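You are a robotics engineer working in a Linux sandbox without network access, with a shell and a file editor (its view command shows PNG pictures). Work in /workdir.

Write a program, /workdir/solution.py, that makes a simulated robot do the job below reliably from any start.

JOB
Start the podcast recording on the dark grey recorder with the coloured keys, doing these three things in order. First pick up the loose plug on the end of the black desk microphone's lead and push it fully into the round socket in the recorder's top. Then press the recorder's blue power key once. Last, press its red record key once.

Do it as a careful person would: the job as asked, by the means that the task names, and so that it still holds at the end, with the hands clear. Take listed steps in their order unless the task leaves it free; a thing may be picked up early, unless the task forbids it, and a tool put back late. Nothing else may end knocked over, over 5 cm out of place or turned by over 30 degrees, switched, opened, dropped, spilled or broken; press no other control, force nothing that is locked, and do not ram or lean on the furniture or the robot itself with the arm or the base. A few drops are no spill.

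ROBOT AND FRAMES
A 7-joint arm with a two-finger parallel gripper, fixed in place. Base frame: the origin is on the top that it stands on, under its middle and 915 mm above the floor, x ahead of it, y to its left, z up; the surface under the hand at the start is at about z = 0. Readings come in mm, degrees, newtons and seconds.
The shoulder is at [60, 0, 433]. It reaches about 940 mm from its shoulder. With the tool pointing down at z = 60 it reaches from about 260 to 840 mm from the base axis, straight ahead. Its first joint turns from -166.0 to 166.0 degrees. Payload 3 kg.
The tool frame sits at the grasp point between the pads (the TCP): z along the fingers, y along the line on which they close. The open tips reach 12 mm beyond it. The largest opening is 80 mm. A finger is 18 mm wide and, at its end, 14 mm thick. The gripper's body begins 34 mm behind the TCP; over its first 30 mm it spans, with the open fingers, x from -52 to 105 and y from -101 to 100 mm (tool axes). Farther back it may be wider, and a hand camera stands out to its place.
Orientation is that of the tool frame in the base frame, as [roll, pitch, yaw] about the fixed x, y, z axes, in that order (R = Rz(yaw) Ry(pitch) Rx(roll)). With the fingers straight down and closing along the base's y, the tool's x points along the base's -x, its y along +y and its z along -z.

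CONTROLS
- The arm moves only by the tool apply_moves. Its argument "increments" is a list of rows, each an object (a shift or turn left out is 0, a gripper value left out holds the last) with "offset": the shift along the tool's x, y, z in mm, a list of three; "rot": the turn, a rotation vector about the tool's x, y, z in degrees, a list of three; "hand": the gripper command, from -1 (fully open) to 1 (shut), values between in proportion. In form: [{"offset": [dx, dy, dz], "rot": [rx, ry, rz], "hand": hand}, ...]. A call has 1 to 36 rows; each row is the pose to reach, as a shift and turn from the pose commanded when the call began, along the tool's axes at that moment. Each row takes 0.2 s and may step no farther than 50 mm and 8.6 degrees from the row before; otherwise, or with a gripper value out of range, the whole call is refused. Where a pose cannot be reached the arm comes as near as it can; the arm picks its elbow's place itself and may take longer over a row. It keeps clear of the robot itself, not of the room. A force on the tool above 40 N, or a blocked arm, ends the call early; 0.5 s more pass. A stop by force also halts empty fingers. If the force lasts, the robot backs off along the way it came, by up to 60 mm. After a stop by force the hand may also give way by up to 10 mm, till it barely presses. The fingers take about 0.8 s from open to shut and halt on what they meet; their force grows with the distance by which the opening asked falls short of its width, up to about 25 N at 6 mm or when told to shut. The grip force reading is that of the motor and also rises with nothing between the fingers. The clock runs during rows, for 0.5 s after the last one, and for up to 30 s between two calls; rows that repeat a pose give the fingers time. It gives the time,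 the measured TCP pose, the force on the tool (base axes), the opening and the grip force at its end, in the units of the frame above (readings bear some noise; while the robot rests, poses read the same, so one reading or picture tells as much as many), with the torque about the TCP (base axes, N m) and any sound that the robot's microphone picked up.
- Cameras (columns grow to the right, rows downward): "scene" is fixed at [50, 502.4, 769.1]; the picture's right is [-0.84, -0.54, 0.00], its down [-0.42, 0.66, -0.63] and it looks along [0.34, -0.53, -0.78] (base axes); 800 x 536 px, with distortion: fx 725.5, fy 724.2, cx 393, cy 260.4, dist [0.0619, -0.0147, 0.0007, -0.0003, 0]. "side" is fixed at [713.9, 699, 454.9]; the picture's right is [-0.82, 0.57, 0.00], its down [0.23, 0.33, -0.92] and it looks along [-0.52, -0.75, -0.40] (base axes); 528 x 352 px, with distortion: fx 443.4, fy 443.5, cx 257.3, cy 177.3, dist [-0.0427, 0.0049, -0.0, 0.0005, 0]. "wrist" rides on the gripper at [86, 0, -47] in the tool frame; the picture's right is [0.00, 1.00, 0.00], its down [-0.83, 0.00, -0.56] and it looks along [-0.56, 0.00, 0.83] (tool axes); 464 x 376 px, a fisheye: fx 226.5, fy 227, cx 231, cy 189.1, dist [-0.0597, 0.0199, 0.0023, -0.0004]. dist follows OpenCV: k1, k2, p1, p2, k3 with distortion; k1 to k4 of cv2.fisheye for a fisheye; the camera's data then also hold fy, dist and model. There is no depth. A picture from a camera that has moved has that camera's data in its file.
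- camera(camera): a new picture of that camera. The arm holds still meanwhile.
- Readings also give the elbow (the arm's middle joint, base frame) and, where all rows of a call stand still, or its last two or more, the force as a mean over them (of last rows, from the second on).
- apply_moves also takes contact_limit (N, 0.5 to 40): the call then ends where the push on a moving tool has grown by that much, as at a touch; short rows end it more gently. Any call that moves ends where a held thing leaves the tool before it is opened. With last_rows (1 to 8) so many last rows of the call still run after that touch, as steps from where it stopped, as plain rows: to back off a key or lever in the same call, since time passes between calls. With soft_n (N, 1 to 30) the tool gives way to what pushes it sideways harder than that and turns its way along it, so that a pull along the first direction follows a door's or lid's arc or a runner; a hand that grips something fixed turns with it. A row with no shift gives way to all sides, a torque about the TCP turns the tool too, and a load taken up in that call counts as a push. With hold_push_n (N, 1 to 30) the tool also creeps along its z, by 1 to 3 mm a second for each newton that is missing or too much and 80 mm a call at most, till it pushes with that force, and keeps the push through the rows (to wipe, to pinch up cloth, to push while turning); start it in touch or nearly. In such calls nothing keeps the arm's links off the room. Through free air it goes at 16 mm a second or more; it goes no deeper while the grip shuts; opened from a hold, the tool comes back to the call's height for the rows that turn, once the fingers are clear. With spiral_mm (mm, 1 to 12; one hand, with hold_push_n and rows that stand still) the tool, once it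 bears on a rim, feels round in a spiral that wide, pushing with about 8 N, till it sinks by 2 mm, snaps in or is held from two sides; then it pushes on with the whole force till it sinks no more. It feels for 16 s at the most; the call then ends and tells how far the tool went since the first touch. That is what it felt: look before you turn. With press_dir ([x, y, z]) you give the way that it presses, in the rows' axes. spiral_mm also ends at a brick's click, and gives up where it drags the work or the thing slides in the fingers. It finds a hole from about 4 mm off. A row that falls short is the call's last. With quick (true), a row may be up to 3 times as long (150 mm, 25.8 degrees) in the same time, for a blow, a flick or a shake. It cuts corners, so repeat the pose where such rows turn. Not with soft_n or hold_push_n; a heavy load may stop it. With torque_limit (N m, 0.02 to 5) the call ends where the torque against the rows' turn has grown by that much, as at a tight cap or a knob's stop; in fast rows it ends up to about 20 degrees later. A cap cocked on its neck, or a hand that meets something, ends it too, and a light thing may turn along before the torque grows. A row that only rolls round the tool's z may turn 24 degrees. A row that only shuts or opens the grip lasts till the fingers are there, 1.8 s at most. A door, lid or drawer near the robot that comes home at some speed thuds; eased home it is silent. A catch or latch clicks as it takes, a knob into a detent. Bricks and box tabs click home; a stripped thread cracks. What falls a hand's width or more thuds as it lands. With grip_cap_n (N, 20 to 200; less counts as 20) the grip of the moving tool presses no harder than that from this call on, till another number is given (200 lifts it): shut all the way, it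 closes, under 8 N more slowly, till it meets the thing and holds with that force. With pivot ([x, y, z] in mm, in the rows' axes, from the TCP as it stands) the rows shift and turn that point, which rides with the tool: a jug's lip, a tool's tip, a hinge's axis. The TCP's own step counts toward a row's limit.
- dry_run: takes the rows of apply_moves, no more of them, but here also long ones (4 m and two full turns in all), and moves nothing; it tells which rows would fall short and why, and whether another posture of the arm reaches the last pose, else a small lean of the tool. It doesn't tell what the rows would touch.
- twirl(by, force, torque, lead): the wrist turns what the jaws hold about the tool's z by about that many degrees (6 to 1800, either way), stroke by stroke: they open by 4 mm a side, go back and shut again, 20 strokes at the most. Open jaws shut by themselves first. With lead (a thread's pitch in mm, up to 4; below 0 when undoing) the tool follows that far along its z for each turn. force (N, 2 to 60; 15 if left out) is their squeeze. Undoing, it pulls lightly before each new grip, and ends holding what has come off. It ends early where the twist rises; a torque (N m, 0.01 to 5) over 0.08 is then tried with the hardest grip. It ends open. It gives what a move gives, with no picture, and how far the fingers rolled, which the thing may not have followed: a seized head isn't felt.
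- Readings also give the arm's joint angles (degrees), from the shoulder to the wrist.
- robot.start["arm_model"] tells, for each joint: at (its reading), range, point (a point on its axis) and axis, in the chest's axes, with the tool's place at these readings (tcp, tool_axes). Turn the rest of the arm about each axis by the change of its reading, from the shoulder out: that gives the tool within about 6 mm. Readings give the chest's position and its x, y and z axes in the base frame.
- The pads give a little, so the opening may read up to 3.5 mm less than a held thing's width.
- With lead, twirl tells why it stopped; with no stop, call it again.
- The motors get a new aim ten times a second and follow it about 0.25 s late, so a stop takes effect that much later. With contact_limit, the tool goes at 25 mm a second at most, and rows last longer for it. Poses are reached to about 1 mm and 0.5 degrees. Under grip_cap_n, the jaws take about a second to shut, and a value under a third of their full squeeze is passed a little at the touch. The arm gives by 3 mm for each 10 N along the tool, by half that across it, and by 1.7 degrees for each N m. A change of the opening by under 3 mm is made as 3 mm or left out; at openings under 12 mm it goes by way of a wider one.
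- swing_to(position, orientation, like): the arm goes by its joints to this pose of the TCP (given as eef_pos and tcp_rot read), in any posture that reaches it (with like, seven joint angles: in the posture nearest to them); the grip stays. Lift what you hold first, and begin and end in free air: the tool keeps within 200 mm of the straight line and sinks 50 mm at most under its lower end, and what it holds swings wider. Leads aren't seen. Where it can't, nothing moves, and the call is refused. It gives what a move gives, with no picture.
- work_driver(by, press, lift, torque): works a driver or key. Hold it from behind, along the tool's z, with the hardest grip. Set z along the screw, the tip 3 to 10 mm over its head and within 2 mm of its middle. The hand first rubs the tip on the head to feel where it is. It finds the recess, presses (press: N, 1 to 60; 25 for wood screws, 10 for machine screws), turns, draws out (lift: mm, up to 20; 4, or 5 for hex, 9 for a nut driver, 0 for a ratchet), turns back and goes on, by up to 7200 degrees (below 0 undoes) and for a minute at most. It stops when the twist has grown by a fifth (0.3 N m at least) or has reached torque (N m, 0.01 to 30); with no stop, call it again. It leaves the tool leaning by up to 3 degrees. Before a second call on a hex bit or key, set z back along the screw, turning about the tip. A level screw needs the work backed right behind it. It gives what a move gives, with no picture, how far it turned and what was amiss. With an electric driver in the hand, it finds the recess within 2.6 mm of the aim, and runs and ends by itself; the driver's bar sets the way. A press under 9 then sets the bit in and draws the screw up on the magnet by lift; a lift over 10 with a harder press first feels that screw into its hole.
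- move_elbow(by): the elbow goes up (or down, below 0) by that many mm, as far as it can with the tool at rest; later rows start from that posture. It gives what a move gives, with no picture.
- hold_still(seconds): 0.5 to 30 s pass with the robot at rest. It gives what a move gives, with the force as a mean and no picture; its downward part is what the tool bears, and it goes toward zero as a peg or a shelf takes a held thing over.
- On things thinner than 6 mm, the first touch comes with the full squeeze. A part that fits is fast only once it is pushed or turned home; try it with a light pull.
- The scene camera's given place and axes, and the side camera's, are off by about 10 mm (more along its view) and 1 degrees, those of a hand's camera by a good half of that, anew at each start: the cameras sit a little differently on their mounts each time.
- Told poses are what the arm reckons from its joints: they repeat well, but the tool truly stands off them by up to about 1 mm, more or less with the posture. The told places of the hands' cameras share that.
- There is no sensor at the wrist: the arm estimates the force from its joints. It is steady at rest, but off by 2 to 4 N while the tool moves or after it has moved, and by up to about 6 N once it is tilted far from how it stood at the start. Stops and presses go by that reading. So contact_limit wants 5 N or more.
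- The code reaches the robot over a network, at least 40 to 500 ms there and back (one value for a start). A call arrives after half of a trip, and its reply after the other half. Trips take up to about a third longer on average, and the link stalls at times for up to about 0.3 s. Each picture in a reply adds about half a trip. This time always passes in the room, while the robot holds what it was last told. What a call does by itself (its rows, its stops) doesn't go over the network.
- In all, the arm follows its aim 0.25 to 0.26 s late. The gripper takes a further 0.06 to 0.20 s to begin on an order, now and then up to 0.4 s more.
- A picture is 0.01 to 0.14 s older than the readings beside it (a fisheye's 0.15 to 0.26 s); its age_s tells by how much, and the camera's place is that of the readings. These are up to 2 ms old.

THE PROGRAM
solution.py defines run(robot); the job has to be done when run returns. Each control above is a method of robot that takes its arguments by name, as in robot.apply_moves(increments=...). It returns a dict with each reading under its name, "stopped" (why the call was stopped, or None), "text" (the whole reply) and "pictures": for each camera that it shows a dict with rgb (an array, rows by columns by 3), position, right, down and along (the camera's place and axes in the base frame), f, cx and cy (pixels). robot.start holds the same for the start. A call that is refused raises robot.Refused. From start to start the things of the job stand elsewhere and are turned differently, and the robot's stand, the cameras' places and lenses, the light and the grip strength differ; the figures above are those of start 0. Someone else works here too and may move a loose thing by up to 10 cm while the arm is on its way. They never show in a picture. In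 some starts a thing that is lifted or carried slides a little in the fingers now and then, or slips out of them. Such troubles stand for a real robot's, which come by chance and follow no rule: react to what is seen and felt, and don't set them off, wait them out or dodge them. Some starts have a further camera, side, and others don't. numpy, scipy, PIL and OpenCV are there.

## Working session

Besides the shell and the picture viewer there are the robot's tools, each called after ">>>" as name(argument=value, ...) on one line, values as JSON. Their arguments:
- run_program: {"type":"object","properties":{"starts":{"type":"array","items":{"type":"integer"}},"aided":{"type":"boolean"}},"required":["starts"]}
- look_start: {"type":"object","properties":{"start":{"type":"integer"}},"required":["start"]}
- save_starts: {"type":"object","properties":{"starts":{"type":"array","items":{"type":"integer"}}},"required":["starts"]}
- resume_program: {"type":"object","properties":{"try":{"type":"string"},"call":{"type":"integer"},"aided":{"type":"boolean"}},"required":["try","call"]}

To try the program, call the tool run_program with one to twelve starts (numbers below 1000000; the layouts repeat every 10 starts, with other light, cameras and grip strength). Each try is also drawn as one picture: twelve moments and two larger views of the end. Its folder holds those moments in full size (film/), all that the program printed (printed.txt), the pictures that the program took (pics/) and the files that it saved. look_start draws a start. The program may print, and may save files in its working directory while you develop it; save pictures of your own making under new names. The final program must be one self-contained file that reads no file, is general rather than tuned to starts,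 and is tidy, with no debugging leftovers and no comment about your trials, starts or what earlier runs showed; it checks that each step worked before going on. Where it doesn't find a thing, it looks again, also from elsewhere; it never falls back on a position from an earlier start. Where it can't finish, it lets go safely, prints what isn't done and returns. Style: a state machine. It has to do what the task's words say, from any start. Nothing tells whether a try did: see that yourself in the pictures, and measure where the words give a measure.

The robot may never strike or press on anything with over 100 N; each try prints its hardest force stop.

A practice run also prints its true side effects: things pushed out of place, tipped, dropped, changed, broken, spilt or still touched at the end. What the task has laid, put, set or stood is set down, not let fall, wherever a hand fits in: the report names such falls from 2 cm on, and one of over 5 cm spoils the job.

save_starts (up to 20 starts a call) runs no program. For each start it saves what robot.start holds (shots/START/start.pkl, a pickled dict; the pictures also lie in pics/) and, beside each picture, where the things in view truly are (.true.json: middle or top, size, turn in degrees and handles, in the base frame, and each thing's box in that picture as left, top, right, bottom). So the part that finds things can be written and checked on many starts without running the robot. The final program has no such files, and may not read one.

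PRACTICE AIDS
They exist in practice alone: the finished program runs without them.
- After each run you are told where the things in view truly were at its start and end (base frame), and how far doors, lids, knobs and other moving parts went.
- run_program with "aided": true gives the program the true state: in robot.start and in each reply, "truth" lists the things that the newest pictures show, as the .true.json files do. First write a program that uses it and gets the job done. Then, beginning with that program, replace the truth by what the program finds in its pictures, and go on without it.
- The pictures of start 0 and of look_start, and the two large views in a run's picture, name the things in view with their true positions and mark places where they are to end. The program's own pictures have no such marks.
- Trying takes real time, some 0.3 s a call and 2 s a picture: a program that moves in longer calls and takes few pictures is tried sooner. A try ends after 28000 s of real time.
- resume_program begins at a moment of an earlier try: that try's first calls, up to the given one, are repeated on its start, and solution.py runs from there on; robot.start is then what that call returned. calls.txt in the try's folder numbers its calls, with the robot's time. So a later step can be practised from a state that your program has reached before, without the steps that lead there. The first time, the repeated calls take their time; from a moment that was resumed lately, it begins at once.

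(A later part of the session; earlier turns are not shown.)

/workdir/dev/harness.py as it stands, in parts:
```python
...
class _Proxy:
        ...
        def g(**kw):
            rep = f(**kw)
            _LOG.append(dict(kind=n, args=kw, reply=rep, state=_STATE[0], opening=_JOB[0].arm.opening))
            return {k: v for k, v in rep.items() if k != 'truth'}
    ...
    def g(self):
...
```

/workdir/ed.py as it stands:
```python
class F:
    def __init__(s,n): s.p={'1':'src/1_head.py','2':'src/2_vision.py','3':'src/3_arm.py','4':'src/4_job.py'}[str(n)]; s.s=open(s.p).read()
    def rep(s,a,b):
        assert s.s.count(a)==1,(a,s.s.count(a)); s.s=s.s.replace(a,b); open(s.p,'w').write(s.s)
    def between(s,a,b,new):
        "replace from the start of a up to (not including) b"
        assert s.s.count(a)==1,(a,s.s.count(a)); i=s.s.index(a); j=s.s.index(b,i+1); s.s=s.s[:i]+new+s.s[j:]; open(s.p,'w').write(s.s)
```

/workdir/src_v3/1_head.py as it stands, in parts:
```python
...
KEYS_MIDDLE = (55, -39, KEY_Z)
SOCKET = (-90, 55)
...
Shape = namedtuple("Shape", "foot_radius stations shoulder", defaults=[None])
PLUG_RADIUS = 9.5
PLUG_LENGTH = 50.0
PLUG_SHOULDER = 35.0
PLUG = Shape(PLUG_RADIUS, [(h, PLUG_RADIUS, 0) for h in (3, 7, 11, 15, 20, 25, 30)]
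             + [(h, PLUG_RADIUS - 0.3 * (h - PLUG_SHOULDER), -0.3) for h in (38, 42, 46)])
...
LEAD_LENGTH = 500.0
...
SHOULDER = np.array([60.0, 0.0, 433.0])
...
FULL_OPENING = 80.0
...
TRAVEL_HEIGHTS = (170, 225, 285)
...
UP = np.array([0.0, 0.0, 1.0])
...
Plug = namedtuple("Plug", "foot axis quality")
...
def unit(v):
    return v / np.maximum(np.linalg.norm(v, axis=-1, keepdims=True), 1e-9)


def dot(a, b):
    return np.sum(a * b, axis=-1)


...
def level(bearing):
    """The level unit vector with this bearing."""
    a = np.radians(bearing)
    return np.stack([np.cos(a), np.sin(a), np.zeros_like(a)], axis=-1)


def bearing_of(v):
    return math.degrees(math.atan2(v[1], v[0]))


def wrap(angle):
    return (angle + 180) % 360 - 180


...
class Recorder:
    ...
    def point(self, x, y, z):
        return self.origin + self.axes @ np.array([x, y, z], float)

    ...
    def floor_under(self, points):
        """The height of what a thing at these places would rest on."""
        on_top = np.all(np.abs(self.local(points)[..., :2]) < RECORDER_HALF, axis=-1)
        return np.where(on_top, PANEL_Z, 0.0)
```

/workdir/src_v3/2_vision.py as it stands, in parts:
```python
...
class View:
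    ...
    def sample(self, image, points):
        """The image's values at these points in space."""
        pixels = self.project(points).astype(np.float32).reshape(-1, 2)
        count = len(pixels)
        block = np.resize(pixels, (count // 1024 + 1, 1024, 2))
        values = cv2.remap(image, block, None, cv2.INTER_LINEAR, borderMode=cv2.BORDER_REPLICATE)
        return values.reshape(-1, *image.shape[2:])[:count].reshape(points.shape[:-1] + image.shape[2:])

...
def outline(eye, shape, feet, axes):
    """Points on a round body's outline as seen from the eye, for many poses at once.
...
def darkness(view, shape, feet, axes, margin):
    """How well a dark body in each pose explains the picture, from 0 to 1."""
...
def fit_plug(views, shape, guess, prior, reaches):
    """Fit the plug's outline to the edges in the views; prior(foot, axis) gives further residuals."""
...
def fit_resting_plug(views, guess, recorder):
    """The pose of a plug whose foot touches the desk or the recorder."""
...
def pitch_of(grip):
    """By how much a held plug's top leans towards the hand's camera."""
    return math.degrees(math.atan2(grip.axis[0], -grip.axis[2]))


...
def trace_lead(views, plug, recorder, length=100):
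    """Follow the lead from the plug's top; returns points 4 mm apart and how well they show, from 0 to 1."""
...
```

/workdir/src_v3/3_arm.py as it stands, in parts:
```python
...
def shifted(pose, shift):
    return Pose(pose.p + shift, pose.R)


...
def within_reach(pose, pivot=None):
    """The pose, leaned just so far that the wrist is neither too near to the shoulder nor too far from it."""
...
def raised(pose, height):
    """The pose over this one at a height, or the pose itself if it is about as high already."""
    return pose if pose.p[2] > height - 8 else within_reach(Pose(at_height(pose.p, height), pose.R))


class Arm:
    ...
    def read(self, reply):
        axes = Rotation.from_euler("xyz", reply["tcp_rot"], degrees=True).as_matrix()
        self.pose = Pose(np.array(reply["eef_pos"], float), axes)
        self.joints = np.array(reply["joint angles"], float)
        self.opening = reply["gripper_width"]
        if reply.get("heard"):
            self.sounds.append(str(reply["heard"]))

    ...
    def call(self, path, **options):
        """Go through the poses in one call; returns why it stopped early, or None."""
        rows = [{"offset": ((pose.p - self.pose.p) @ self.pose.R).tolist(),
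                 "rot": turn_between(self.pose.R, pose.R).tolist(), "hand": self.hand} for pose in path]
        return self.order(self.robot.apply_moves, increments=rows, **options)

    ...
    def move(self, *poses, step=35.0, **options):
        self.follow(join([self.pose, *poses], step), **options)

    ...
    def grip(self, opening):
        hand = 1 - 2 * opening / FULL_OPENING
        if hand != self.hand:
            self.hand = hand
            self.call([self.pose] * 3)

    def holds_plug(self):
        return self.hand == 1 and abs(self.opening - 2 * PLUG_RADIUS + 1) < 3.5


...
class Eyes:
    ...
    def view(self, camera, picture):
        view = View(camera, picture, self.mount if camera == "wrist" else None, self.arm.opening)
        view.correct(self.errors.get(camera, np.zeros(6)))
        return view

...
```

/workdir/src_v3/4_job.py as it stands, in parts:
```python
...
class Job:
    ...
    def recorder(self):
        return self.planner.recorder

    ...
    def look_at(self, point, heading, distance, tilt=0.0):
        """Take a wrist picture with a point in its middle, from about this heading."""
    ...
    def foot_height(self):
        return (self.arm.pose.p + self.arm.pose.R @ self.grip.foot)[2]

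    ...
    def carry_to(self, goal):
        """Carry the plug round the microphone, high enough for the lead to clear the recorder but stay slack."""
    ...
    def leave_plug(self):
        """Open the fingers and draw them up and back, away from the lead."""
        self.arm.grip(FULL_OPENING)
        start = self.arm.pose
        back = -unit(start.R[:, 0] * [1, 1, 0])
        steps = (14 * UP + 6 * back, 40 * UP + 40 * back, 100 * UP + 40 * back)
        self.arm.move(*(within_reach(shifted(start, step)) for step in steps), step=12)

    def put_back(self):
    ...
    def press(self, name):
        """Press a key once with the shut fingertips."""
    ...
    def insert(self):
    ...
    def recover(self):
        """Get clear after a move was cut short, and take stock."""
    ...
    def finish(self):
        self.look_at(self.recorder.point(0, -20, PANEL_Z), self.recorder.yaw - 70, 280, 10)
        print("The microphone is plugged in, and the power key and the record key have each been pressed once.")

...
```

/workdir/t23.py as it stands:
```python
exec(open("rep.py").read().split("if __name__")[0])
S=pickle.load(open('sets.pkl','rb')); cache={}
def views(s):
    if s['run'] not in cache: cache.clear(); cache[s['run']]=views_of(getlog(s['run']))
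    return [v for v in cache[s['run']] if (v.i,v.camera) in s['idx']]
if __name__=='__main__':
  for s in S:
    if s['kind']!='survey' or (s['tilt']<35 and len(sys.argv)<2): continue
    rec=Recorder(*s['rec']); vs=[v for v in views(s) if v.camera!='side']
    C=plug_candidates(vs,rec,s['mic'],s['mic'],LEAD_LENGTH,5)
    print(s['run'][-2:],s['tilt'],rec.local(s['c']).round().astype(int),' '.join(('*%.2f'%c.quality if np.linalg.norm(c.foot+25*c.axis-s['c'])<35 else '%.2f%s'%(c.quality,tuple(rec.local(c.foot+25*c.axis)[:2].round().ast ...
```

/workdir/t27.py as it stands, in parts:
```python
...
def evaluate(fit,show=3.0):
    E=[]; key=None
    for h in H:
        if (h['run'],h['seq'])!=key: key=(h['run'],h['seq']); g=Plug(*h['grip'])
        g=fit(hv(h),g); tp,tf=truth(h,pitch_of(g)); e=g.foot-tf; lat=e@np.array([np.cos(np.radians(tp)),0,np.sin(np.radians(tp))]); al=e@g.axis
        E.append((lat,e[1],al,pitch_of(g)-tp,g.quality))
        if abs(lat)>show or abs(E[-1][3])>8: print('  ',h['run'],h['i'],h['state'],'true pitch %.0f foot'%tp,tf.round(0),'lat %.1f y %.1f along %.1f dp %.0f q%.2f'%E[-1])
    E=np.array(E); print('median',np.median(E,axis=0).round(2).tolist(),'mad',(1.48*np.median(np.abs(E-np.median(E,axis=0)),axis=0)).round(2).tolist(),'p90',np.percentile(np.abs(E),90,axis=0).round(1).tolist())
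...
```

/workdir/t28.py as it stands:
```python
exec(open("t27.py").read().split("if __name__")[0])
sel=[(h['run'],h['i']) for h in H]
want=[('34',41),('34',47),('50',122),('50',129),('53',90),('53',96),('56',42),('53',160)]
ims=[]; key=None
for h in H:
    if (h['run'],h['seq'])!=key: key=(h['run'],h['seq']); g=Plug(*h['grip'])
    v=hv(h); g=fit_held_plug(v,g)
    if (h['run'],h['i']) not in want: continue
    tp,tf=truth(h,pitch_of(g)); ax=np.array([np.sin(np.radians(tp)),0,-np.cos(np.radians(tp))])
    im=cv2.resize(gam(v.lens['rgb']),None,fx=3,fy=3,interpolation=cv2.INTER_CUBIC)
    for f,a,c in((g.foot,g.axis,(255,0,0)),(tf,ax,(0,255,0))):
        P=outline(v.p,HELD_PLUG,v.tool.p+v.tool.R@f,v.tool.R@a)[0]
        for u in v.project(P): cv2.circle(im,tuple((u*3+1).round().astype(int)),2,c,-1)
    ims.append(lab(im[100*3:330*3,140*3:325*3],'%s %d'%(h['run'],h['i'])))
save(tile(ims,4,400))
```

View /workdir/view/a.png

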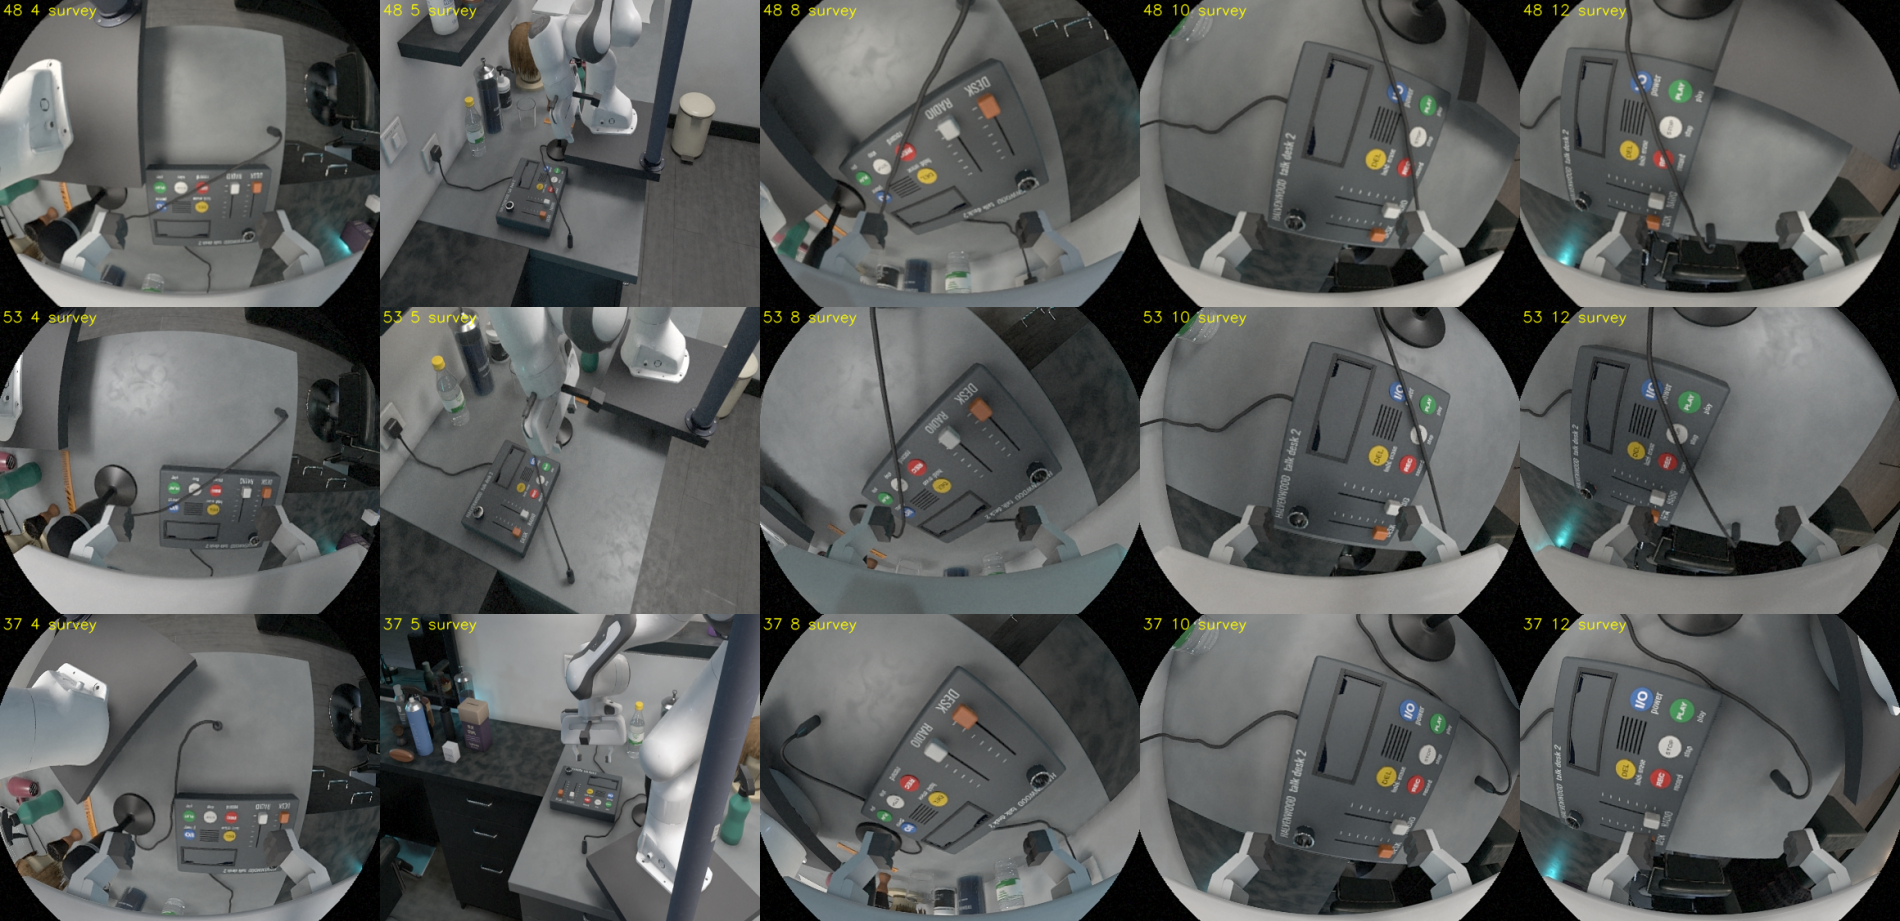

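```bash
cd /workdir; sed -i '1s/.*/exec(open("t27.py").read().rsplit("if __name__",1)[0])/' t28.py; python3 t28.py && echo ok
```

```text
ok
```

View /workdir/view/a.png

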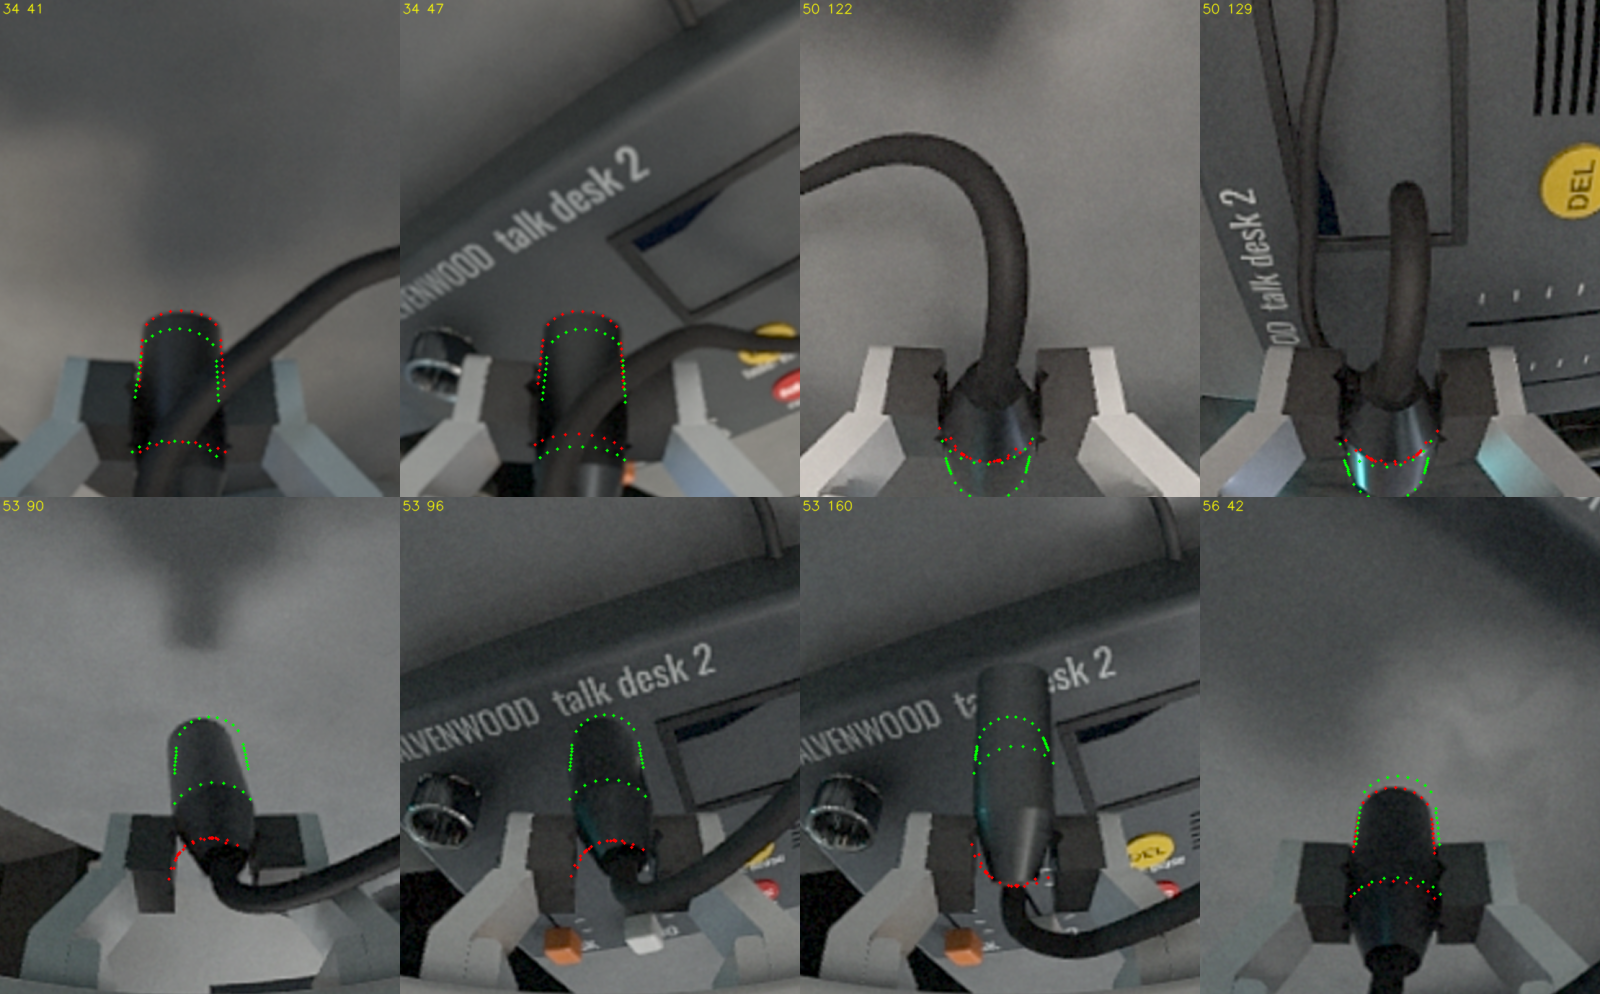

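```bash
cd /workdir; cat > t29.py <<'EOF'
exec(open("t27.py").read().rsplit("if __name__",1)[0])
key=None
for h in H:
    if (h['run'],h['seq'])!=key: key=(h['run'],h['seq']); g=Plug(*h['grip']); print(); print(h['run'],'p%.0f'%pitch_of(g),g.foot.round(),end=' ')
    print('|',h['state'],h['opening'],h['c'].round(0),end=' ')
EOF
python3 t29.py
```

```text
31 p-0 [ 0.  1. 29.] | lift 18.1 [-5.  0.  7.] | aim 18.1 [-5.  0.  7.] 
32 p-0 [-0. -0. 31.] | lift 18.0 [-2. -0.  5.] | aim 18.4 [-4. -2.  6.] 
33 p-0 [ 0.  0. 31.] | lift 17.9 [-2.  0.  6.] | aim 17.9 [-2. -0.  6.] 
34 p-0 [ 2. -1. 29.] | lift 18.3 [-6. -2.  1.] | aim 18.3 [-7. -0.  1.] 
35 p-0 [-1.  0. 31.] | lift 17.9 [-2.  2.  7.] | aim 17.9 [-3.  1. 10.] 
37 p-0 [ 0.  0. 30.] | lift 18.2 [-3. -1.  4.] | aim 18.2 [-3. -1.  4.] 
40 p15 [-8. -0. 33.] | lift 18.1 [-3.  1.  8.] | aim 18.1 [-3. -0.  8.] 
42 p15 [-9. -0. 32.] | lift 18.0 [-0. -0.  7.] | aim 18.0 [ 0. -0.  6.] 
44 p5 [-4.  0. 36.] | lift 18.0 [-5. -1.  9.] | aim 18.0 [-6. -1.  9.] 
45 p15 [-9. -0. 33.] | lift 18.1 [-4. -0.  9.] | aim 18.1 [-5. -0.  8.] 
46 p15 [-9. -0. 32.] | lift 18.1 [-0. -1.  7.] 
46 p45 [-23.   0.  24.] | lift 18.1 [-5. -1.  6.] | aim 18.1 [-5. -1.  6.] 
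47 p25 [-13.  -0.  30.] | lift 17.9 [-3. -1.  7.] | aim 17.9 [-3. -0.  8.] 
48 p15 [-8.  1. 32.] | lift 18.0 [-0.  0.  9.] | aim 18.0 [ 0. -0.  9.] 
49 p15 [-8.  0. 32.] | lift 18.1 [-0.  0.  7.] | aim 18.1 [-1.  0.  7.] 
50 p15 [-9.  1. 32.] | lift 17.9 [-3. -0.  8.] 
50 p82 [-33.  -0.   5.] | lift 17.9 [-8. -0.  0.] | aim 17.9 [-8. -1. -0.] 
51 p15 [-8.  0. 33.] | lift 18.1 [-2.  1. 10.] 
53 p15 [-8.  0. 32.] | lift 18.2 [-1. -1.  9.] 
53 p45 [-23.  -0.  23.] | lift 17.5 [ 5. -1. 22.] | aim 17.5 [ 5. -2. 23.] | aim 17.5 [10. -1. 23.] | aim 17.5 [12. -0. 21.] | aim 17.5 [12. -1. 22.] 
53 p15 [-9. -0. 32.] | lift 18.2 [-1. -1.  8.] | aim 18.2 [ 0. -0.  9.] 
56 p15 [-9. -0. 32.] | lift 18.1 [-0.  1.  7.] 
52 p5 [-4.  1. 35.] | lift 17.7 [-6. -0.  8.] | aim 17.7 [-6.  0.  8.] 
54 p5 [-4. -1. 36.] | lift 18.0 [-5.  1. 11.] | aim 18.0 [-4.  1. 10.] | aim 18.0 [-4.  1. 10.] 
55 p15 [-9. -0. 33.] | lift 17.7 [-4.  1.  8.] | aim 17.7 [-3.  1.  7.] 
57 p25 [-14.   0.  31.] | lift 18.0 [-5. -0.  9.] | aim 18.0 [-4.  0.  8.] 
58 p15 [-9.  0. 32.] | lift 17.9 [-2.  2.  8.] | aim 17.9 [-2.  2.  8.] 
59 p15 [-9. -0. 32.] | lift 18.0 [-2.  0.  9.] | aim 18.0 [-1.  0.  9.] 
60 p15 [-8. -0. 32.] | lift 18.2 [-1. -1.  8.] | aim 18.0 [-2. -0. 12.] 
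61 p15 [-8.  0. 32.] | lift 17.8 [-1.  0.  9.] | aim 17.8 [-2.  1. 11.] 
63 p15 [-9.  0. 32.] | lift 18.0 [0. 0. 8.] | aim 18.0 [-0.  0.  8.] 
66 p5 [-3. -0. 33.] | lift 18.0 [ 6. -0.  7.] | aim 18.0 [ 8. -1.  8.] | aim 18.0 [10. -1.  9.] 
```

```bash
cd /workdir; cat > t30.py <<'EOF'
exec(open("t27.py").read().rsplit("if __name__",1)[0])
def mk(radius=9.5,cap=12,base=0.3):
  SH = Shape(radius, [(h, radius, 0) for h in range(2, 34, 2)], PLUG_SHOULDER)
  def fit(view, grip):
    tool = view.tool
    def in_view(foot, axis):
        return tool.p + foot @ tool.R.T, axis @ tool.R.T
    options = np.meshgrid(np.arange(-32, 101, 4), np.arange(-12, 12.1, 1.2), np.arange(22, 50, 1.4), (-1.2, 0, 1.2))
    pitch, aside, length, across = (option.ravel() for option in options)
    axes = np.stack([np.sin(np.radians(pitch)), 0 * pitch, -np.cos(np.radians(pitch))], axis=-1)
    feet = np.c_[aside[:,None] * np.cross([0,-1,0],axes) - length[:, None] * axes] + np.outer(across,[0,1,0])
    F,A=in_view(feet,axes)
    points, normals, _, exists = outline(view.p, SH, F, A)
    rise = view.sample(view.shade, points + 0.9 * normals) - view.sample(view.shade, points - 0.9 * normals)
    edge = np.minimum(np.where(rise > 0, rise, -0.5 * rise), 0.2) / 0.2
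    n=2*len(SH.stations)
    slant=np.linalg.norm(np.cross(A,unit(F+15*A-view.p)),axis=-1)
    clear=((points-tool.p)@tool.R[:,2]>6)
    w=np.c_[2*slant[:,None]*(exists&clear)[:,:n], np.full((len(F),9),2.5), np.full((len(F),9),1.0)]
    score=((edge-base)*w).sum(axis=1)
    shift=feet+26*axes-(grip.foot+26*grip.axis)
    change=(dot(shift,axes)/3)**2+(np.linalg.norm(np.cross(shift,axes),axis=-1)/5)**2+((pitch-pitch_of(grip))/12)**2
    score-=cap*change/(change+cap/0.8)
    best=score.argmax()
    far=change[best]>12
    ref=Plug(feet[best],axes[best],0) if far else grip
    pivot=(ref.foot+26*ref.axis)*[1,0,1]
    def prior(foot, axis):
        foot, axis = (foot - tool.p) @ tool.R, axis @ tool.R
        shift = foot + 26 * axis - pivot
        return np.concatenate([[axis[1] / 0.02], shift / [4, 1, 1.3], (axis - ref.axis) / 0.2])
    HP=Shape(radius, [(h, radius, 0) for h in range(2, 18, 2)], PLUG_SHOULDER)
    plug = fit_plug([view], HP, Plug(F[best],A[best],0), prior, (1.2, 1, 1))
    if far: print('    far',round(change[best]),round(score[best]),pitch[best],aside[best].round(),length[best].round())
    return Plug((plug.foot - tool.p) @ tool.R, plug.axis @ tool.R, plug.quality)
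  return fit
if __name__=='__main__':
  for r in (9.5,9.3):
    t=time.time(); evaluate(mk(r),4); print(r,(time.time()-t)/len(H))
EOF
python3 t30.py
```

```text
   40 42 lift true pitch 14 foot [-9.  1. 33.] lat 1.3 y -0.8 along -1.3 dp -9 q0.91
   40 48 aim true pitch 14 foot [-9. -0. 32.] lat 1.8 y 0.6 along -2.3 dp -14 q0.62
   45 48 aim true pitch 21 foot [-14.  -0.  31.] lat 2.2 y -0.6 along -1.1 dp -17 q0.83
   47 42 lift true pitch 24 foot [-13.  -1.  30.] lat -1.7 y 0.1 along -1.0 dp -10 q0.88
   47 48 aim true pitch 25 foot [-13.  -0.  31.] lat -0.1 y -0.7 along -0.0 dp -21 q0.79
   48 128 lift true pitch 1 foot [-0.  0. 34.] lat -5.6 y 0.8 along -0.3 dp -0 q0.87
   50 122 lift true pitch 82 foot [-33.  -0.   3.] lat 8.2 y -0.9 along 8.6 dp -7 q0.44
   50 129 aim true pitch 82 foot [-33.  -1.   3.] lat 5.2 y 0.8 along 17.6 dp 7 q0.81
   51 42 lift true pitch 12 foot [-7.  1. 34.] lat -1.9 y -0.3 along -0.1 dp -9 q0.77
   53 42 lift true pitch -10 foot [ 3. -1. 34.] lat -8.3 y 0.9 along 0.6 dp 9 q0.86
    far 52 35 -16 -11.0 44.0
   53 90 lift true pitch -48 foot [23. -1. 39.] lat -16.8 y -2.1 along 2.0 dp 26 q0.69
   53 96 aim true pitch -14 foot [11. -2. 47.] lat -3.1 y 0.6 along 5.6 dp -13 q0.59
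    far 14 40 0 -12.0 42.0
   53 243 lift true pitch 14 foot [-7. -1. 32.] lat -4.5 y 0.7 along -8.9 dp -11 q0.93
   53 249 aim true pitch -9 foot [ 4. -0. 33.] lat -12.7 y 0.2 along -4.5 dp 1 q0.50
   56 42 lift true pitch 11 foot [-5.  1. 32.] lat -1.1 y -0.8 along 0.9 dp -20 q0.76
   57 48 aim true pitch 25 foot [-14.   0.  31.] lat 1.4 y -0.5 along -1.0 dp -20 q0.75
   58 90 aim true pitch -14 foot [ 4.  2. 33.] lat -9.7 y -0.5 along 0.9 dp 13 q0.48
   60 41 lift true pitch 13 foot [-7. -1. 32.] lat -1.0 y 0.7 along -1.2 dp -10 q0.76
   60 47 aim true pitch 18 foot [-10.  -0.  36.] lat 2.6 y 1.8 along 1.5 dp -16 q0.75
   61 48 aim true pitch 22 foot [-11.   1.  34.] lat 0.3 y -0.1 along 0.3 dp -14 q0.95
    far 14 43 4 -0.0 44.0
   66 49 aim true pitch 9 foot [ 6. -1. 34.] lat -7.2 y 0.2 along -10.7 dp -6 q0.85
median [-1.22, 0.02, -1.07, -1.59, 0.87] mad [1.6, 0.78, 1.14, 2.67, 0.12] p90 [5.5, 1.1, 2.7, 13.8, 1.0]
9.5 0.4200735464692116
   40 42 lift true pitch 14 foot [-9.  1. 33.] lat 1.8 y -0.9 along -0.9 dp -9 q0.95
   40 48 aim true pitch 14 foot [-9. -0. 32.] lat 1.6 y 0.3 along -2.1 dp -11 q0.76
    far 17 40 8 -12.0 43.0
   42 42 lift true pitch 10 foot [-5. -0. 31.] lat -11.4 y 1.2 along -10.6 dp 1 q0.80
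   42 48 aim true pitch 18 foot [-8. -0. 30.] lat -5.6 y 1.0 along -9.4 dp -6 q0.72
   45 48 aim true pitch 21 foot [-14.  -0.  31.] lat 2.5 y -0.7 along -0.9 dp -17 q0.83
   47 42 lift true pitch 24 foot [-13.  -1.  30.] lat -1.4 y 0.2 along -0.8 dp -9 q0.84
   47 48 aim true pitch 25 foot [-13.  -0.  31.] lat -0.3 y -0.5 along 0.3 dp -16 q0.80
   48 128 lift true pitch 1 foot [-0.  0. 34.] lat -5.2 y 0.7 along -0.1 dp 3 q0.88
   50 122 lift true pitch 82 foot [-33.  -0.   3.] lat 5.5 y 0.8 along 16.1 dp 2 q0.71
   50 129 aim true pitch 82 foot [-33.  -1.   3.] lat 4.8 y 0.8 along 18.6 dp 7 q0.88
   51 42 lift true pitch 12 foot [-7.  1. 34.] lat 0.1 y -0.2 along 1.0 dp -17 q0.83
   53 42 lift true pitch -10 foot [ 3. -1. 34.] lat -8.3 y 0.8 along 0.3 dp 10 q0.83
    far 38 37 -24 -11.0 35.0
   53 90 lift true pitch -48 foot [23. -1. 39.] lat -8.0 y -1.4 along 12.6 dp 19 q0.48
   53 96 aim true pitch -14 foot [11. -2. 47.] lat 5.6 y 0.8 along 9.1 dp -16 q0.52
   53 128 aim true pitch -16 foot [17. -1. 47.] lat 7.3 y -1.4 along 5.3 dp -10 q0.59
   53 243 lift true pitch 14 foot [-7. -1. 32.] lat 1.3 y 0.7 along -0.6 dp -14 q0.77
   53 249 aim true pitch -9 foot [ 4. -0. 33.] lat 0.5 y 0.7 along 3.8 dp -13 q0.54
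    far 14 38 -20 -11.0 26.0
   56 42 lift true pitch 11 foot [-5.  1. 32.] lat 0.8 y -0.8 along 1.7 dp -24 q0.76
   57 41 lift true pitch 25 foot [-15.  -0.  32.] lat 2.5 y -0.3 along 0.7 dp -19 q0.84
   57 48 aim true pitch -25 foot [ 7.  0. 31.] lat -14.1 y 0.4 along 2.6 dp 18 q0.50
   60 47 aim true pitch 18 foot [-10.  -0.  36.] lat 2.5 y 1.5 along 1.0 dp -16 q0.83
   61 41 lift true pitch 12 foot [-6.  0. 33.] lat -0.6 y 0.2 along 0.6 dp -15 q0.87
   61 48 aim true pitch -22 foot [ 7.  1. 34.] lat -12.7 y -0.1 along 3.4 dp 15 q0.86
    far 14 44 4 1.0 43.0
   66 49 aim true pitch 9 foot [ 6. -1. 34.] lat -6.0 y 0.2 along -9.1 dp -5 q0.85
median [-0.16, 0.06, -0.48, -1.0, 0.86] mad [1.49, 0.74, 1.27, 2.82, 0.14] p90 [5.9, 1.3, 7.9, 16.3, 1.0]
9.3 0.41851695626974106
```

```bash
cd /workdir; cat > t31.py <<'EOF'
exec(open("t27.py").read().rsplit("if __name__",1)[0])
for r in (9.5,9.4,9.3):
    HELD_PLUG = Shape(r, [(h, r, 0) for h in (2, 4, 6, 8, 10, 12, 14, 16)], PLUG_SHOULDER)
    print(r); evaluate(fit_held_plug,4)
EOF
python3 t31.py | grep -v " 53 \| 50 "
```

```text
9.5
   34 41 lift true pitch 12 foot [-11.  -2.  26.] lat 6.4 y 0.8 along -1.5 dp -9 q0.90
   34 47 aim true pitch 9 foot [-11.  -0.  26.] lat 5.7 y -0.7 along -0.6 dp -2 q0.80
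   56 42 lift true pitch 12 foot [-5.  1. 32.] lat -4.5 y -0.8 along -1.4 dp 3 q0.90
median [-1.11, 0.02, -1.29, -1.28, 0.86] mad [1.56, 0.74, 0.91, 1.65, 0.14] p90 [8.5, 1.3, 2.4, 12.9, 1.0]
9.4
   34 41 lift true pitch 12 foot [-11.  -2.  26.] lat 6.7 y 0.8 along -1.2 dp -9 q0.90
   34 47 aim true pitch 9 foot [-11.  -0.  26.] lat 6.2 y -0.7 along -0.0 dp -2 q0.76
   56 42 lift true pitch 12 foot [-5.  1. 32.] lat -4.1 y -0.8 along -0.9 dp 3 q0.90
median [-0.67, 0.04, -1.02, -1.12, 0.88] mad [1.65, 0.76, 1.0, 1.38, 0.13] p90 [8.2, 1.5, 2.3, 12.7, 1.0]
9.3
   34 41 lift true pitch 12 foot [-11.  -2.  26.] lat 7.0 y 0.8 along -0.9 dp -9 q0.90
   34 47 aim true pitch 9 foot [-11.  -0.  26.] lat 6.6 y -0.7 along 0.4 dp -1 q0.76
median [-0.38, 0.05, -0.58, -0.82, 0.85] mad [1.43, 0.73, 1.04, 1.32, 0.14] p90 [8.6, 1.5, 2.1, 12.7, 1.0]
```

```bash
cd /workdir; cat mkset.py; echo ------; cat t26.py; echo -----; cat t13.py; ls runs | tail -30 | tr '\n' ' '
```

```text
# collect (views, truth) groups for survey and inspect states -> sets.pkl
exec(open("rep.py").read().split("if __name__")[0])
import os
S=[]
for d in sorted(glob.glob('runs/009*')+glob.glob('runs/01*')+glob.glob('runs/02*')):
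    if not os.path.exists(d+'/log.pkl'): continue
    L=getlog(d); V=views_of(L); prev=0; seen=set(); done=False
    for i,e in enumerate(L):
        if e['kind']!='state': continue
        vs=[v for v in V if prev<v.i<i]; prev=i
        if e['name']=='release': done=True
        if done or e['name'] not in('survey','inspect_plug') or len(vs)<3 or e['job']['mic'] is None: continue
        ps=[v.truth.get('microphone plug') for v in vs]
        p=ps[-1]
        if p is None: continue
        c=np.array(p['centre'],float); rec=e['job']['rec'][1:]
        if e['name']=='inspect_plug': vs=vs[:3]
        key=(e['name'],tuple((c/15).round()),tuple((vs[0].tool.p/40).round()) if e['name']!='survey' else 0)
        if key in seen: continue
        seen.add(key); S.append(dict(run=d,i=i,kind=e['name'],idx=[(v.i,v.camera) for v in vs],c=c,tilt=p['tilt'],rec=rec,mic=e['job']['mic']))
pickle.dump(S,open('sets.pkl','wb')); print(len(S),sum(s['tilt']>35 and s['kind']=='survey' for s in S))
------
exec(open("t23.py").read().split("if __name__=='__main__':\n  for")[0])
for s in S:
    if s['kind']!='inspect_plug' or s['tilt']<35: continue
    rec=Recorder(*s['rec']); vs=views(s); c=vs[1].p+190*vs[1].R[:,2]
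    if np.linalg.norm((c-s['c'])[:2])>135: continue
    t=time.process_time(); C=plug_candidates(vs,rec,s['mic'],c,130,6); o=[]
    for g in C:
        p=fit_resting_plug(vs,g,rec); lead,ls=trace_lead(vs,p,rec); dk=np.mean([darkness(v,PLUG,p.foot,p.axis,2) for v in vs]); e=np.linalg.norm(p.foot+25*p.axis-s['c'])
        o.append(('*e%.0f/%.0f'%(e,angle_between(p.axis,UP)) if e<25 else '')+'(%.2f q%.2f d%.2f l%.2f)'%(g.quality,p.quality,dk,ls))
    print(s['run'][-2:],s['i'],s['tilt'],rec.local(s['c']).round().astype(int),'off%.0f'%np.linalg.norm((c-s['c'])[:2]),' '.join(o),'%.0fs'%(time.process_time()-t))
-----
# offline: kinematic fake robot to exercise planner on all layouts
exec(open("rep.py").read().split("if __name__")[0]); exec(open('src/4_job.py').read())
class Fake:
    class Refused(Exception): pass
    def __init__(s,st): s.start=st; s.K=Linkage(st); s.q=np.array(st['joint angles']); s.pose=pose_of(st); s.w=80; s.log=[]
    def rep(s):
        P=s.K.forward(s.q)[0]; s.pose=P
        return {'eef_pos':P.p,'tcp_rot':Rotation.from_matrix(P.R).as_euler('xyz',degrees=True),'joint angles':s.q,'gripper_width':s.w,'stopped':None}
    def apply_moves(s,increments,**k):
        P=s.pose; pr=np.zeros(3); po=np.zeros(3); assert len(increments)<=36
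        for r in increments:
            assert np.linalg.norm(r['offset']-po)<50 and np.linalg.norm(turn_between(turn(pr),turn(r['rot'])))<8.6; po=np.array(r['offset']); pr=r['rot']
            s.q,m=s.K.track(s.q,Pose(P.p+P.R@r['offset'],P.R@turn(r['rot']))); s.w=max(18.4,(1-r['hand'])*40)
        return s.rep()
    def swing_to(s,position,orientation,like): s.q=np.array(like); return s.rep()
    def camera(s,camera): return {'pictures':s.start['pictures']}
darkness=lambda *a:1; socket_filled=lambda *a:True
for n in map(int,sys.argv[1:]):
    L=getlog('runs/005_start20' if n==20 else str(n)); R=Fake(L[0]['reply']); J=Job(R); j=[e for e in L if e['kind']=='state' and e['name']=='survey'][-1]['job']
    J.planner.recorder=rec=Recorder(*j['rec'][1:]); J.planner.microphone=j['mic']; out=[]
    och=J.planner.choose
    def ch(options,way_for):
        t=time.process_time(); poses,way=och(options,way_for); d=[o[0] for o in options if o[1] is poses][0]-min(o[0] for o in options)
        out.append('%.0f/%.0f'%(d,way_for(poses)[0])+('(%.1fs)'%(time.process_time()-t) if time.process_time()-t>1.5 else '')); return poses,way
    J.planner.choose=ch
    try:
        J.arm.move(within_reach(Pose(rec.point(0,-110,max(J.arm.pose.p[2],275)),J.arm.pose.R)))
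        for point, heading, distance, tilt in (*J.OVERVIEWS,*J.CLOSE_VIEWS): J.look_at(rec.point(*point),rec.yaw+heading,distance,tilt)
        c=np.array(things(L[0]['reply'])['microphone plug']['centre']); tw=bearing_of(J.microphone-c); out.append('|insp')
        for h,d,t in ((bearing_of(SHOULDER - c), 220, 30), (tw - 50, 190, 0), (tw + 40, 190, 0)): J.look_at(c,h,d,t)
        jj=[e['job'] for e in L if e['kind']=='state' and e['name']=='grasp']; J.plug,J.lead=(Plug(*jj[0]['plug']),jj[0]['lead']) if jj and 'lead' in jj[0] else (Plug(c-25*UP,UP,1),c+np.outer(np.arange(0,100,4),level(tw))); out.append('|grasp'); J.grasp(); out.append("pitch%.0f lih%.0f h%.0f q5 %.0f"%(pitch_of(J.grip),J.lead_in_hand,wrap(heading_and_lean(J.arm.pose)[0]-rec.yaw),J.arm.joints[4]))
        fit_held_plug=lambda v,g:g; J.lift(); out.append('|carry'); J.carry(); out.append('|ins'); J.track_recorder=lambda v:False; J.microphone_moved=lambda v:0; J.insert(); J.leave_plug(); out.append('|check'); J.check()
        for k in ('power','record'): J.visits[getattr(J,'press_'+k)]=1; out.append('|'+k); J.press(k)
        J.finish()
    except Blocked as e: out.append(repr(e))
    print(n,' '.join(out))
007_start29 008_start10 009_start31 009_start32 009_start33 009_start34 009_start35 009_start37 010_start40 010_start42 010_start44 010_start45 010_start46 010_start47 010_start48 010_start49 011_start50 011_start51 011_start53 011_start56 012_start52 012_start54 012_start55 012_start57 012_start58 012_start59 012_start60 012_start61 012_start63 012_start66 
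```

```bash
cd /workdir; cat t23.py; python3 mkset.py; time python3 t26.py
```

```text
exec(open("rep.py").read().split("if __name__")[0])
S=pickle.load(open('sets.pkl','rb')); cache={}
def views(s):
    if s['run'] not in cache: cache.clear(); cache[s['run']]=views_of(getlog(s['run']))
    return [v for v in cache[s['run']] if (v.i,v.camera) in s['idx']]
if __name__=='__main__':
  for s in S:
    if s['kind']!='survey' or (s['tilt']<35 and len(sys.argv)<2): continue
    rec=Recorder(*s['rec']); vs=[v for v in views(s) if v.camera!='side']
    C=plug_candidates(vs,rec,s['mic'],s['mic'],LEAD_LENGTH,5)
    print(s['run'][-2:],s['tilt'],rec.local(s['c']).round().astype(int),' '.join(('*%.2f'%c.quality if np.linalg.norm(c.foot+25*c.axis-s['c'])<35 else '%.2f%s'%(c.quality,tuple(rec.local(c.foot+25*c.axis)[:2].round().astype(int).tolist()))) for c in C))
85 6
46 77 49 [ -61 -185   24] off4 *e1/49(1.88 q0.98 d0.90 l0.75) (0.65 q0.29 d0.17 l0.32) (0.64 q0.31 d0.23 l0.35) (0.63 q0.26 d0.34 l0.35) (0.55 q0.43 d0.36 l0.36) (0.46 q0.22 d0.21 l0.41) 3s
50 79 58 [  71 -251   21] off5 *e0/58(1.39 q0.94 d0.89 l0.97) (0.77 q0.32 d0.12 l0.28) (0.13 q0.19 d0.18 l0.27) (0.07 q0.20 d0.38 l0.90) 2s
51 84 90 [-51   0  53] off99 (0.77 q0.33 d0.41 l0.46) *e19/63(0.74 q0.39 d0.58 l0.62) (0.70 q0.28 d0.26 l0.61) (0.40 q0.41 d0.36 l0.77) (0.37 q0.56 d0.37 l0.63) (0.33 q0.27 d0.23 l0.50) 3s
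53 78 63 [ -59 -238   20] off3 *e1/63(0.50 q0.93 d0.66 l0.96) (0.44 q0.43 d0.17 l0.47) (0.35 q0.31 d0.28 l0.40) (0.22 q0.22 d0.16 l0.48) (0.17 q0.40 d0.29 l0.33) (0.13 q0.19 d0.17 l0.44) 3s
56 113 90 [-102  111    9] off135 *e2/99(1.25 q0.54 d0.55 l0.69) (0.80 q0.40 d0.35 l0.36) (0.55 q0.32 d0.27 l0.56) (0.54 q0.25 d0.10 l0.63) (0.52 q0.53 d0.44 l0.95) (0.25 q0.28 d0.20 l0.67) 3s
56 128 90 [-102  111    9] off2 (0.67 q0.28 d0.47 l0.46) (0.64 q0.21 d0.10 l0.22) (0.52 q0.23 d0.13 l0.50) (0.51 q0.33 d0.38 l0.63) *e1/91(0.40 q0.69 d0.61 l0.84) (0.39 q0.30 d0.27 l0.88) 3s
56 168 90 [-103  111    9] off3 (0.60 q0.37 d0.22 l0.51) (0.56 q0.30 d0.41 l0.52) (0.48 q0.29 d0.10 l0.66) (0.43 q0.35 d0.35 l0.93) *e1/90(0.35 q0.69 d0.59 l0.81) (0.27 q0.32 d0.30 l0.51) 3s
real	0m22.309s
user	0m21.920s
sys	0m0.588s
```

```bash
cd /workdir; cat > /tmp/e.py <<'EOF'
from ed import F
h=F(1)
h.rep('''HELD_PLUG = Shape(PLUG_RADIUS, [(h, PLUG_RADIUS, 0) for h in (2, 4, 6, 8, 10, 12, 14, 16)], PLUG_SHOULDER)''',
'''HELD_PLUG = Shape(9.3, [(h, 9.3, 0) for h in (2, 4, 6, 8, 10, 12, 14, 16)], PLUG_SHOULDER)''')
v=F(2)
v.rep('''def plug_candidates(views, recorder, microphone, centre, half, count):
    """The likeliest poses of a plug that stands, leans or lies on the desk or the recorder, best first."""''',
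'''def resting_axes():
    """The directions that a resting plug may have, in three lists: standing, leaning on its lead, and lying."""
    return [UP], list(unit(level(np.arange(0, 360, 30.0)) + 0.7 * UP)), list(level(np.arange(0, 360, 15.0)))


def plug_candidates(views, recorder, microphone, centre, half, axes, count):
    """The likeliest poses of a plug with one of these directions on the desk or the recorder, best first."""''')
v.rep('''    axes = [UP, *unit(level(np.arange(0, 360, 30.0)) + 0.7 * UP), *level(np.arange(0, 360, 15.0))]
''','')
v.rep('''def lead_bearings(plug, lead):''','''def measure_plug(views, recorder, microphone, centre):
    """The plug near a place, if any: how surely it is one (up to 2), its pose and the start of its lead."""
    best = (0.0, None, None)
    for axes, count in zip(resting_axes(), (2, 3, 5)):
        for guess in plug_candidates(views, recorder, microphone, centre, 130, axes, count):
            plug = fit_resting_plug(views, guess, recorder)
            score = plug.quality + 0.5 * np.mean([darkness(view, PLUG, plug.foot, plug.axis, 2) for view in views])
            if score + 0.5 > best[0]:
                lead, shown = trace_lead(views, plug, recorder)
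                best = max(best, (score + 0.5 * shown, plug, lead), key=lambda entry: entry[0])
    return best


def middle_of(plug):
    return plug.foot + PLUG_LENGTH / 2 * plug.axis


def lead_bearings(plug, lead):''')
a=F(3)
a.rep('''    def holds_plug(self):
        return self.hand == 1 and abs(self.opening - 2 * PLUG_RADIUS + 1) < 3.5
''','''    def holds_plug(self):
        return self.hand == 1 and abs(self.opening - 2 * PLUG_RADIUS + 1) < 3.5

    def holds_lead(self):
        return self.hand == 1 and 2 < self.opening and not self.holds_plug()
''')
j=F(4)
j.rep('''    MOST_VISITS = 15
''','''    MOST_VISITS = defaultdict(lambda: 15, inspect_plug=40, aim=25, press_power=6, press_record=6)
''')
h.rep('from collections import Counter, namedtuple','from collections import Counter, defaultdict, namedtuple')
j.rep('if self.visits[state] > self.MOST_VISITS:','if self.visits[state] > self.MOST_VISITS[state.__name__]:')
j.rep('''        moved = np.linalg.norm(recorder.point(*SOCKET, 0) - self.recorder.point(*SOCKET, 0)) > 3
''','''        moved = (np.linalg.norm(recorder.point(*KEYS_MIDDLE) - self.recorder.point(*KEYS_MIDDLE)) > 2.5
                 or abs(wrap(recorder.yaw - self.recorder.yaw)) > 1.5)
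''')
j.rep('''    # Handling the plug
''','''    def times_searched(self, plug):
        return sum(np.linalg.norm(middle_of(plug) - place) < 40 for place in self.searched)

    # Handling the plug
''')
j.between('    def put_back(self):','    def press(self, name):','''    def put_back(self):
        """Set the plug down where it was picked up, or else where the hand is."""
        down = self.picked_at
        if self.arm.holds_lead():
            self.grip = Plug(-HANG * UP @ down.R, UP @ down.R, 0)
        down = shifted(down, max(self.plug.foot[2] - (down.p + down.R @ self.grip.foot)[2], 0) * UP)
        with contextlib.suppress(Blocked):
            if np.linalg.norm((down.p - self.arm.pose.p)[:2]) > 90:
                self.arm.move(raised(self.arm.pose, 140), step=20)
                self.carry_to(within_reach(shifted(down, 50 * UP)))
            self.arm.move(shifted(down, 15 * UP), step=10)
        drop = self.foot_height() - self.recorder.floor_under(self.arm.pose.p) + 5
        self.arm.call([shifted(self.arm.pose, -share * drop * UP) for share in np.linspace(0, 1, 21)[1:]],
                      contact_limit=7)
        self.leave_plug()

''')
h.rep('''GRIP_HEIGHT = 33.0
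''','''GRIP_HEIGHT = 33.0
HANG = 65.0
''')
j.between('        plugs = plug_candidates(self.views','        self.candidates, self.views = plugs[:3], []','''        axes = sum(resting_axes(), [])
        plugs = plug_candidates(self.views, self.recorder, self.microphone, self.microphone, LEAD_LENGTH, axes, 6)
        plugs.sort(key=self.times_searched)
''')
j.between('        guess = self.candidates.pop(0)','        self.plug, self.lead, self.searched = plug, lead, []','''        guess = self.candidates.pop(0)
        aside = (0, 45, -45)[self.times_searched(guess) % 3]
        middle = middle_of(guess)
        self.searched.append(middle)
        toward = bearing_of(self.microphone - middle)
        lookouts = ((bearing_of(SHOULDER - middle), 220, 30), (toward - 50, 190, 0), (toward + 40, 190, 0))
        self.arm.grip(FULL_OPENING)
        try:
            views = [self.look_at(middle, heading + aside, distance, tilt) for heading, distance, tilt in lookouts]
        except NoWay:
            return self.inspect_plug
        score, plug, lead = measure_plug(views, self.recorder, self.microphone, middle)
        if score < 1.3 or np.linalg.norm(middle_of(plug) - middle) > 45:
            if score > 1.05 and self.times_searched(plug) < 2:
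                self.candidates.insert(0, plug)
            return self.inspect_plug
''')
j.between('    def recover(self):','    def finish(self):','''    def recover(self):
        """Get clear after a move was cut short or the plug was lost, and take stock."""
        if self.recorder is None:
            return self.find_recorder
        if self.carrying:
            self.arm.call([self.arm.pose] * 4)
            if self.arm.holds_plug():
                self.arm.move(within_reach(shifted(self.arm.pose, 30 * UP)), step=10)
                return self.carry if self.visits[self.recover] % 2 else self.set_down
            if self.arm.holds_lead():
                return self.set_down
            self.expect_plug_below()
        self.arm.move(raised(self.arm.pose, TRAVEL_HEIGHTS[0]), step=15)
        return self.inspect_plug if self.candidates else self.survey

''')
EOF
python3 /tmp/e.py; grep -n "candidates" src/4_job.py
```

```text
24:        self.candidates = []
244:        plugs = plug_candidates(self.views, self.recorder, self.microphone, self.microphone, LEAD_LENGTH, axes, 6)
246:        self.candidates, self.views = plugs[:3], []
251:        if not self.candidates:
253:        guess = self.candidates.pop(0)
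267:                self.candidates.insert(0, plug)
290:        self.candidates = [plug]
423:        return self.inspect_plug if self.candidates else self.survey
```

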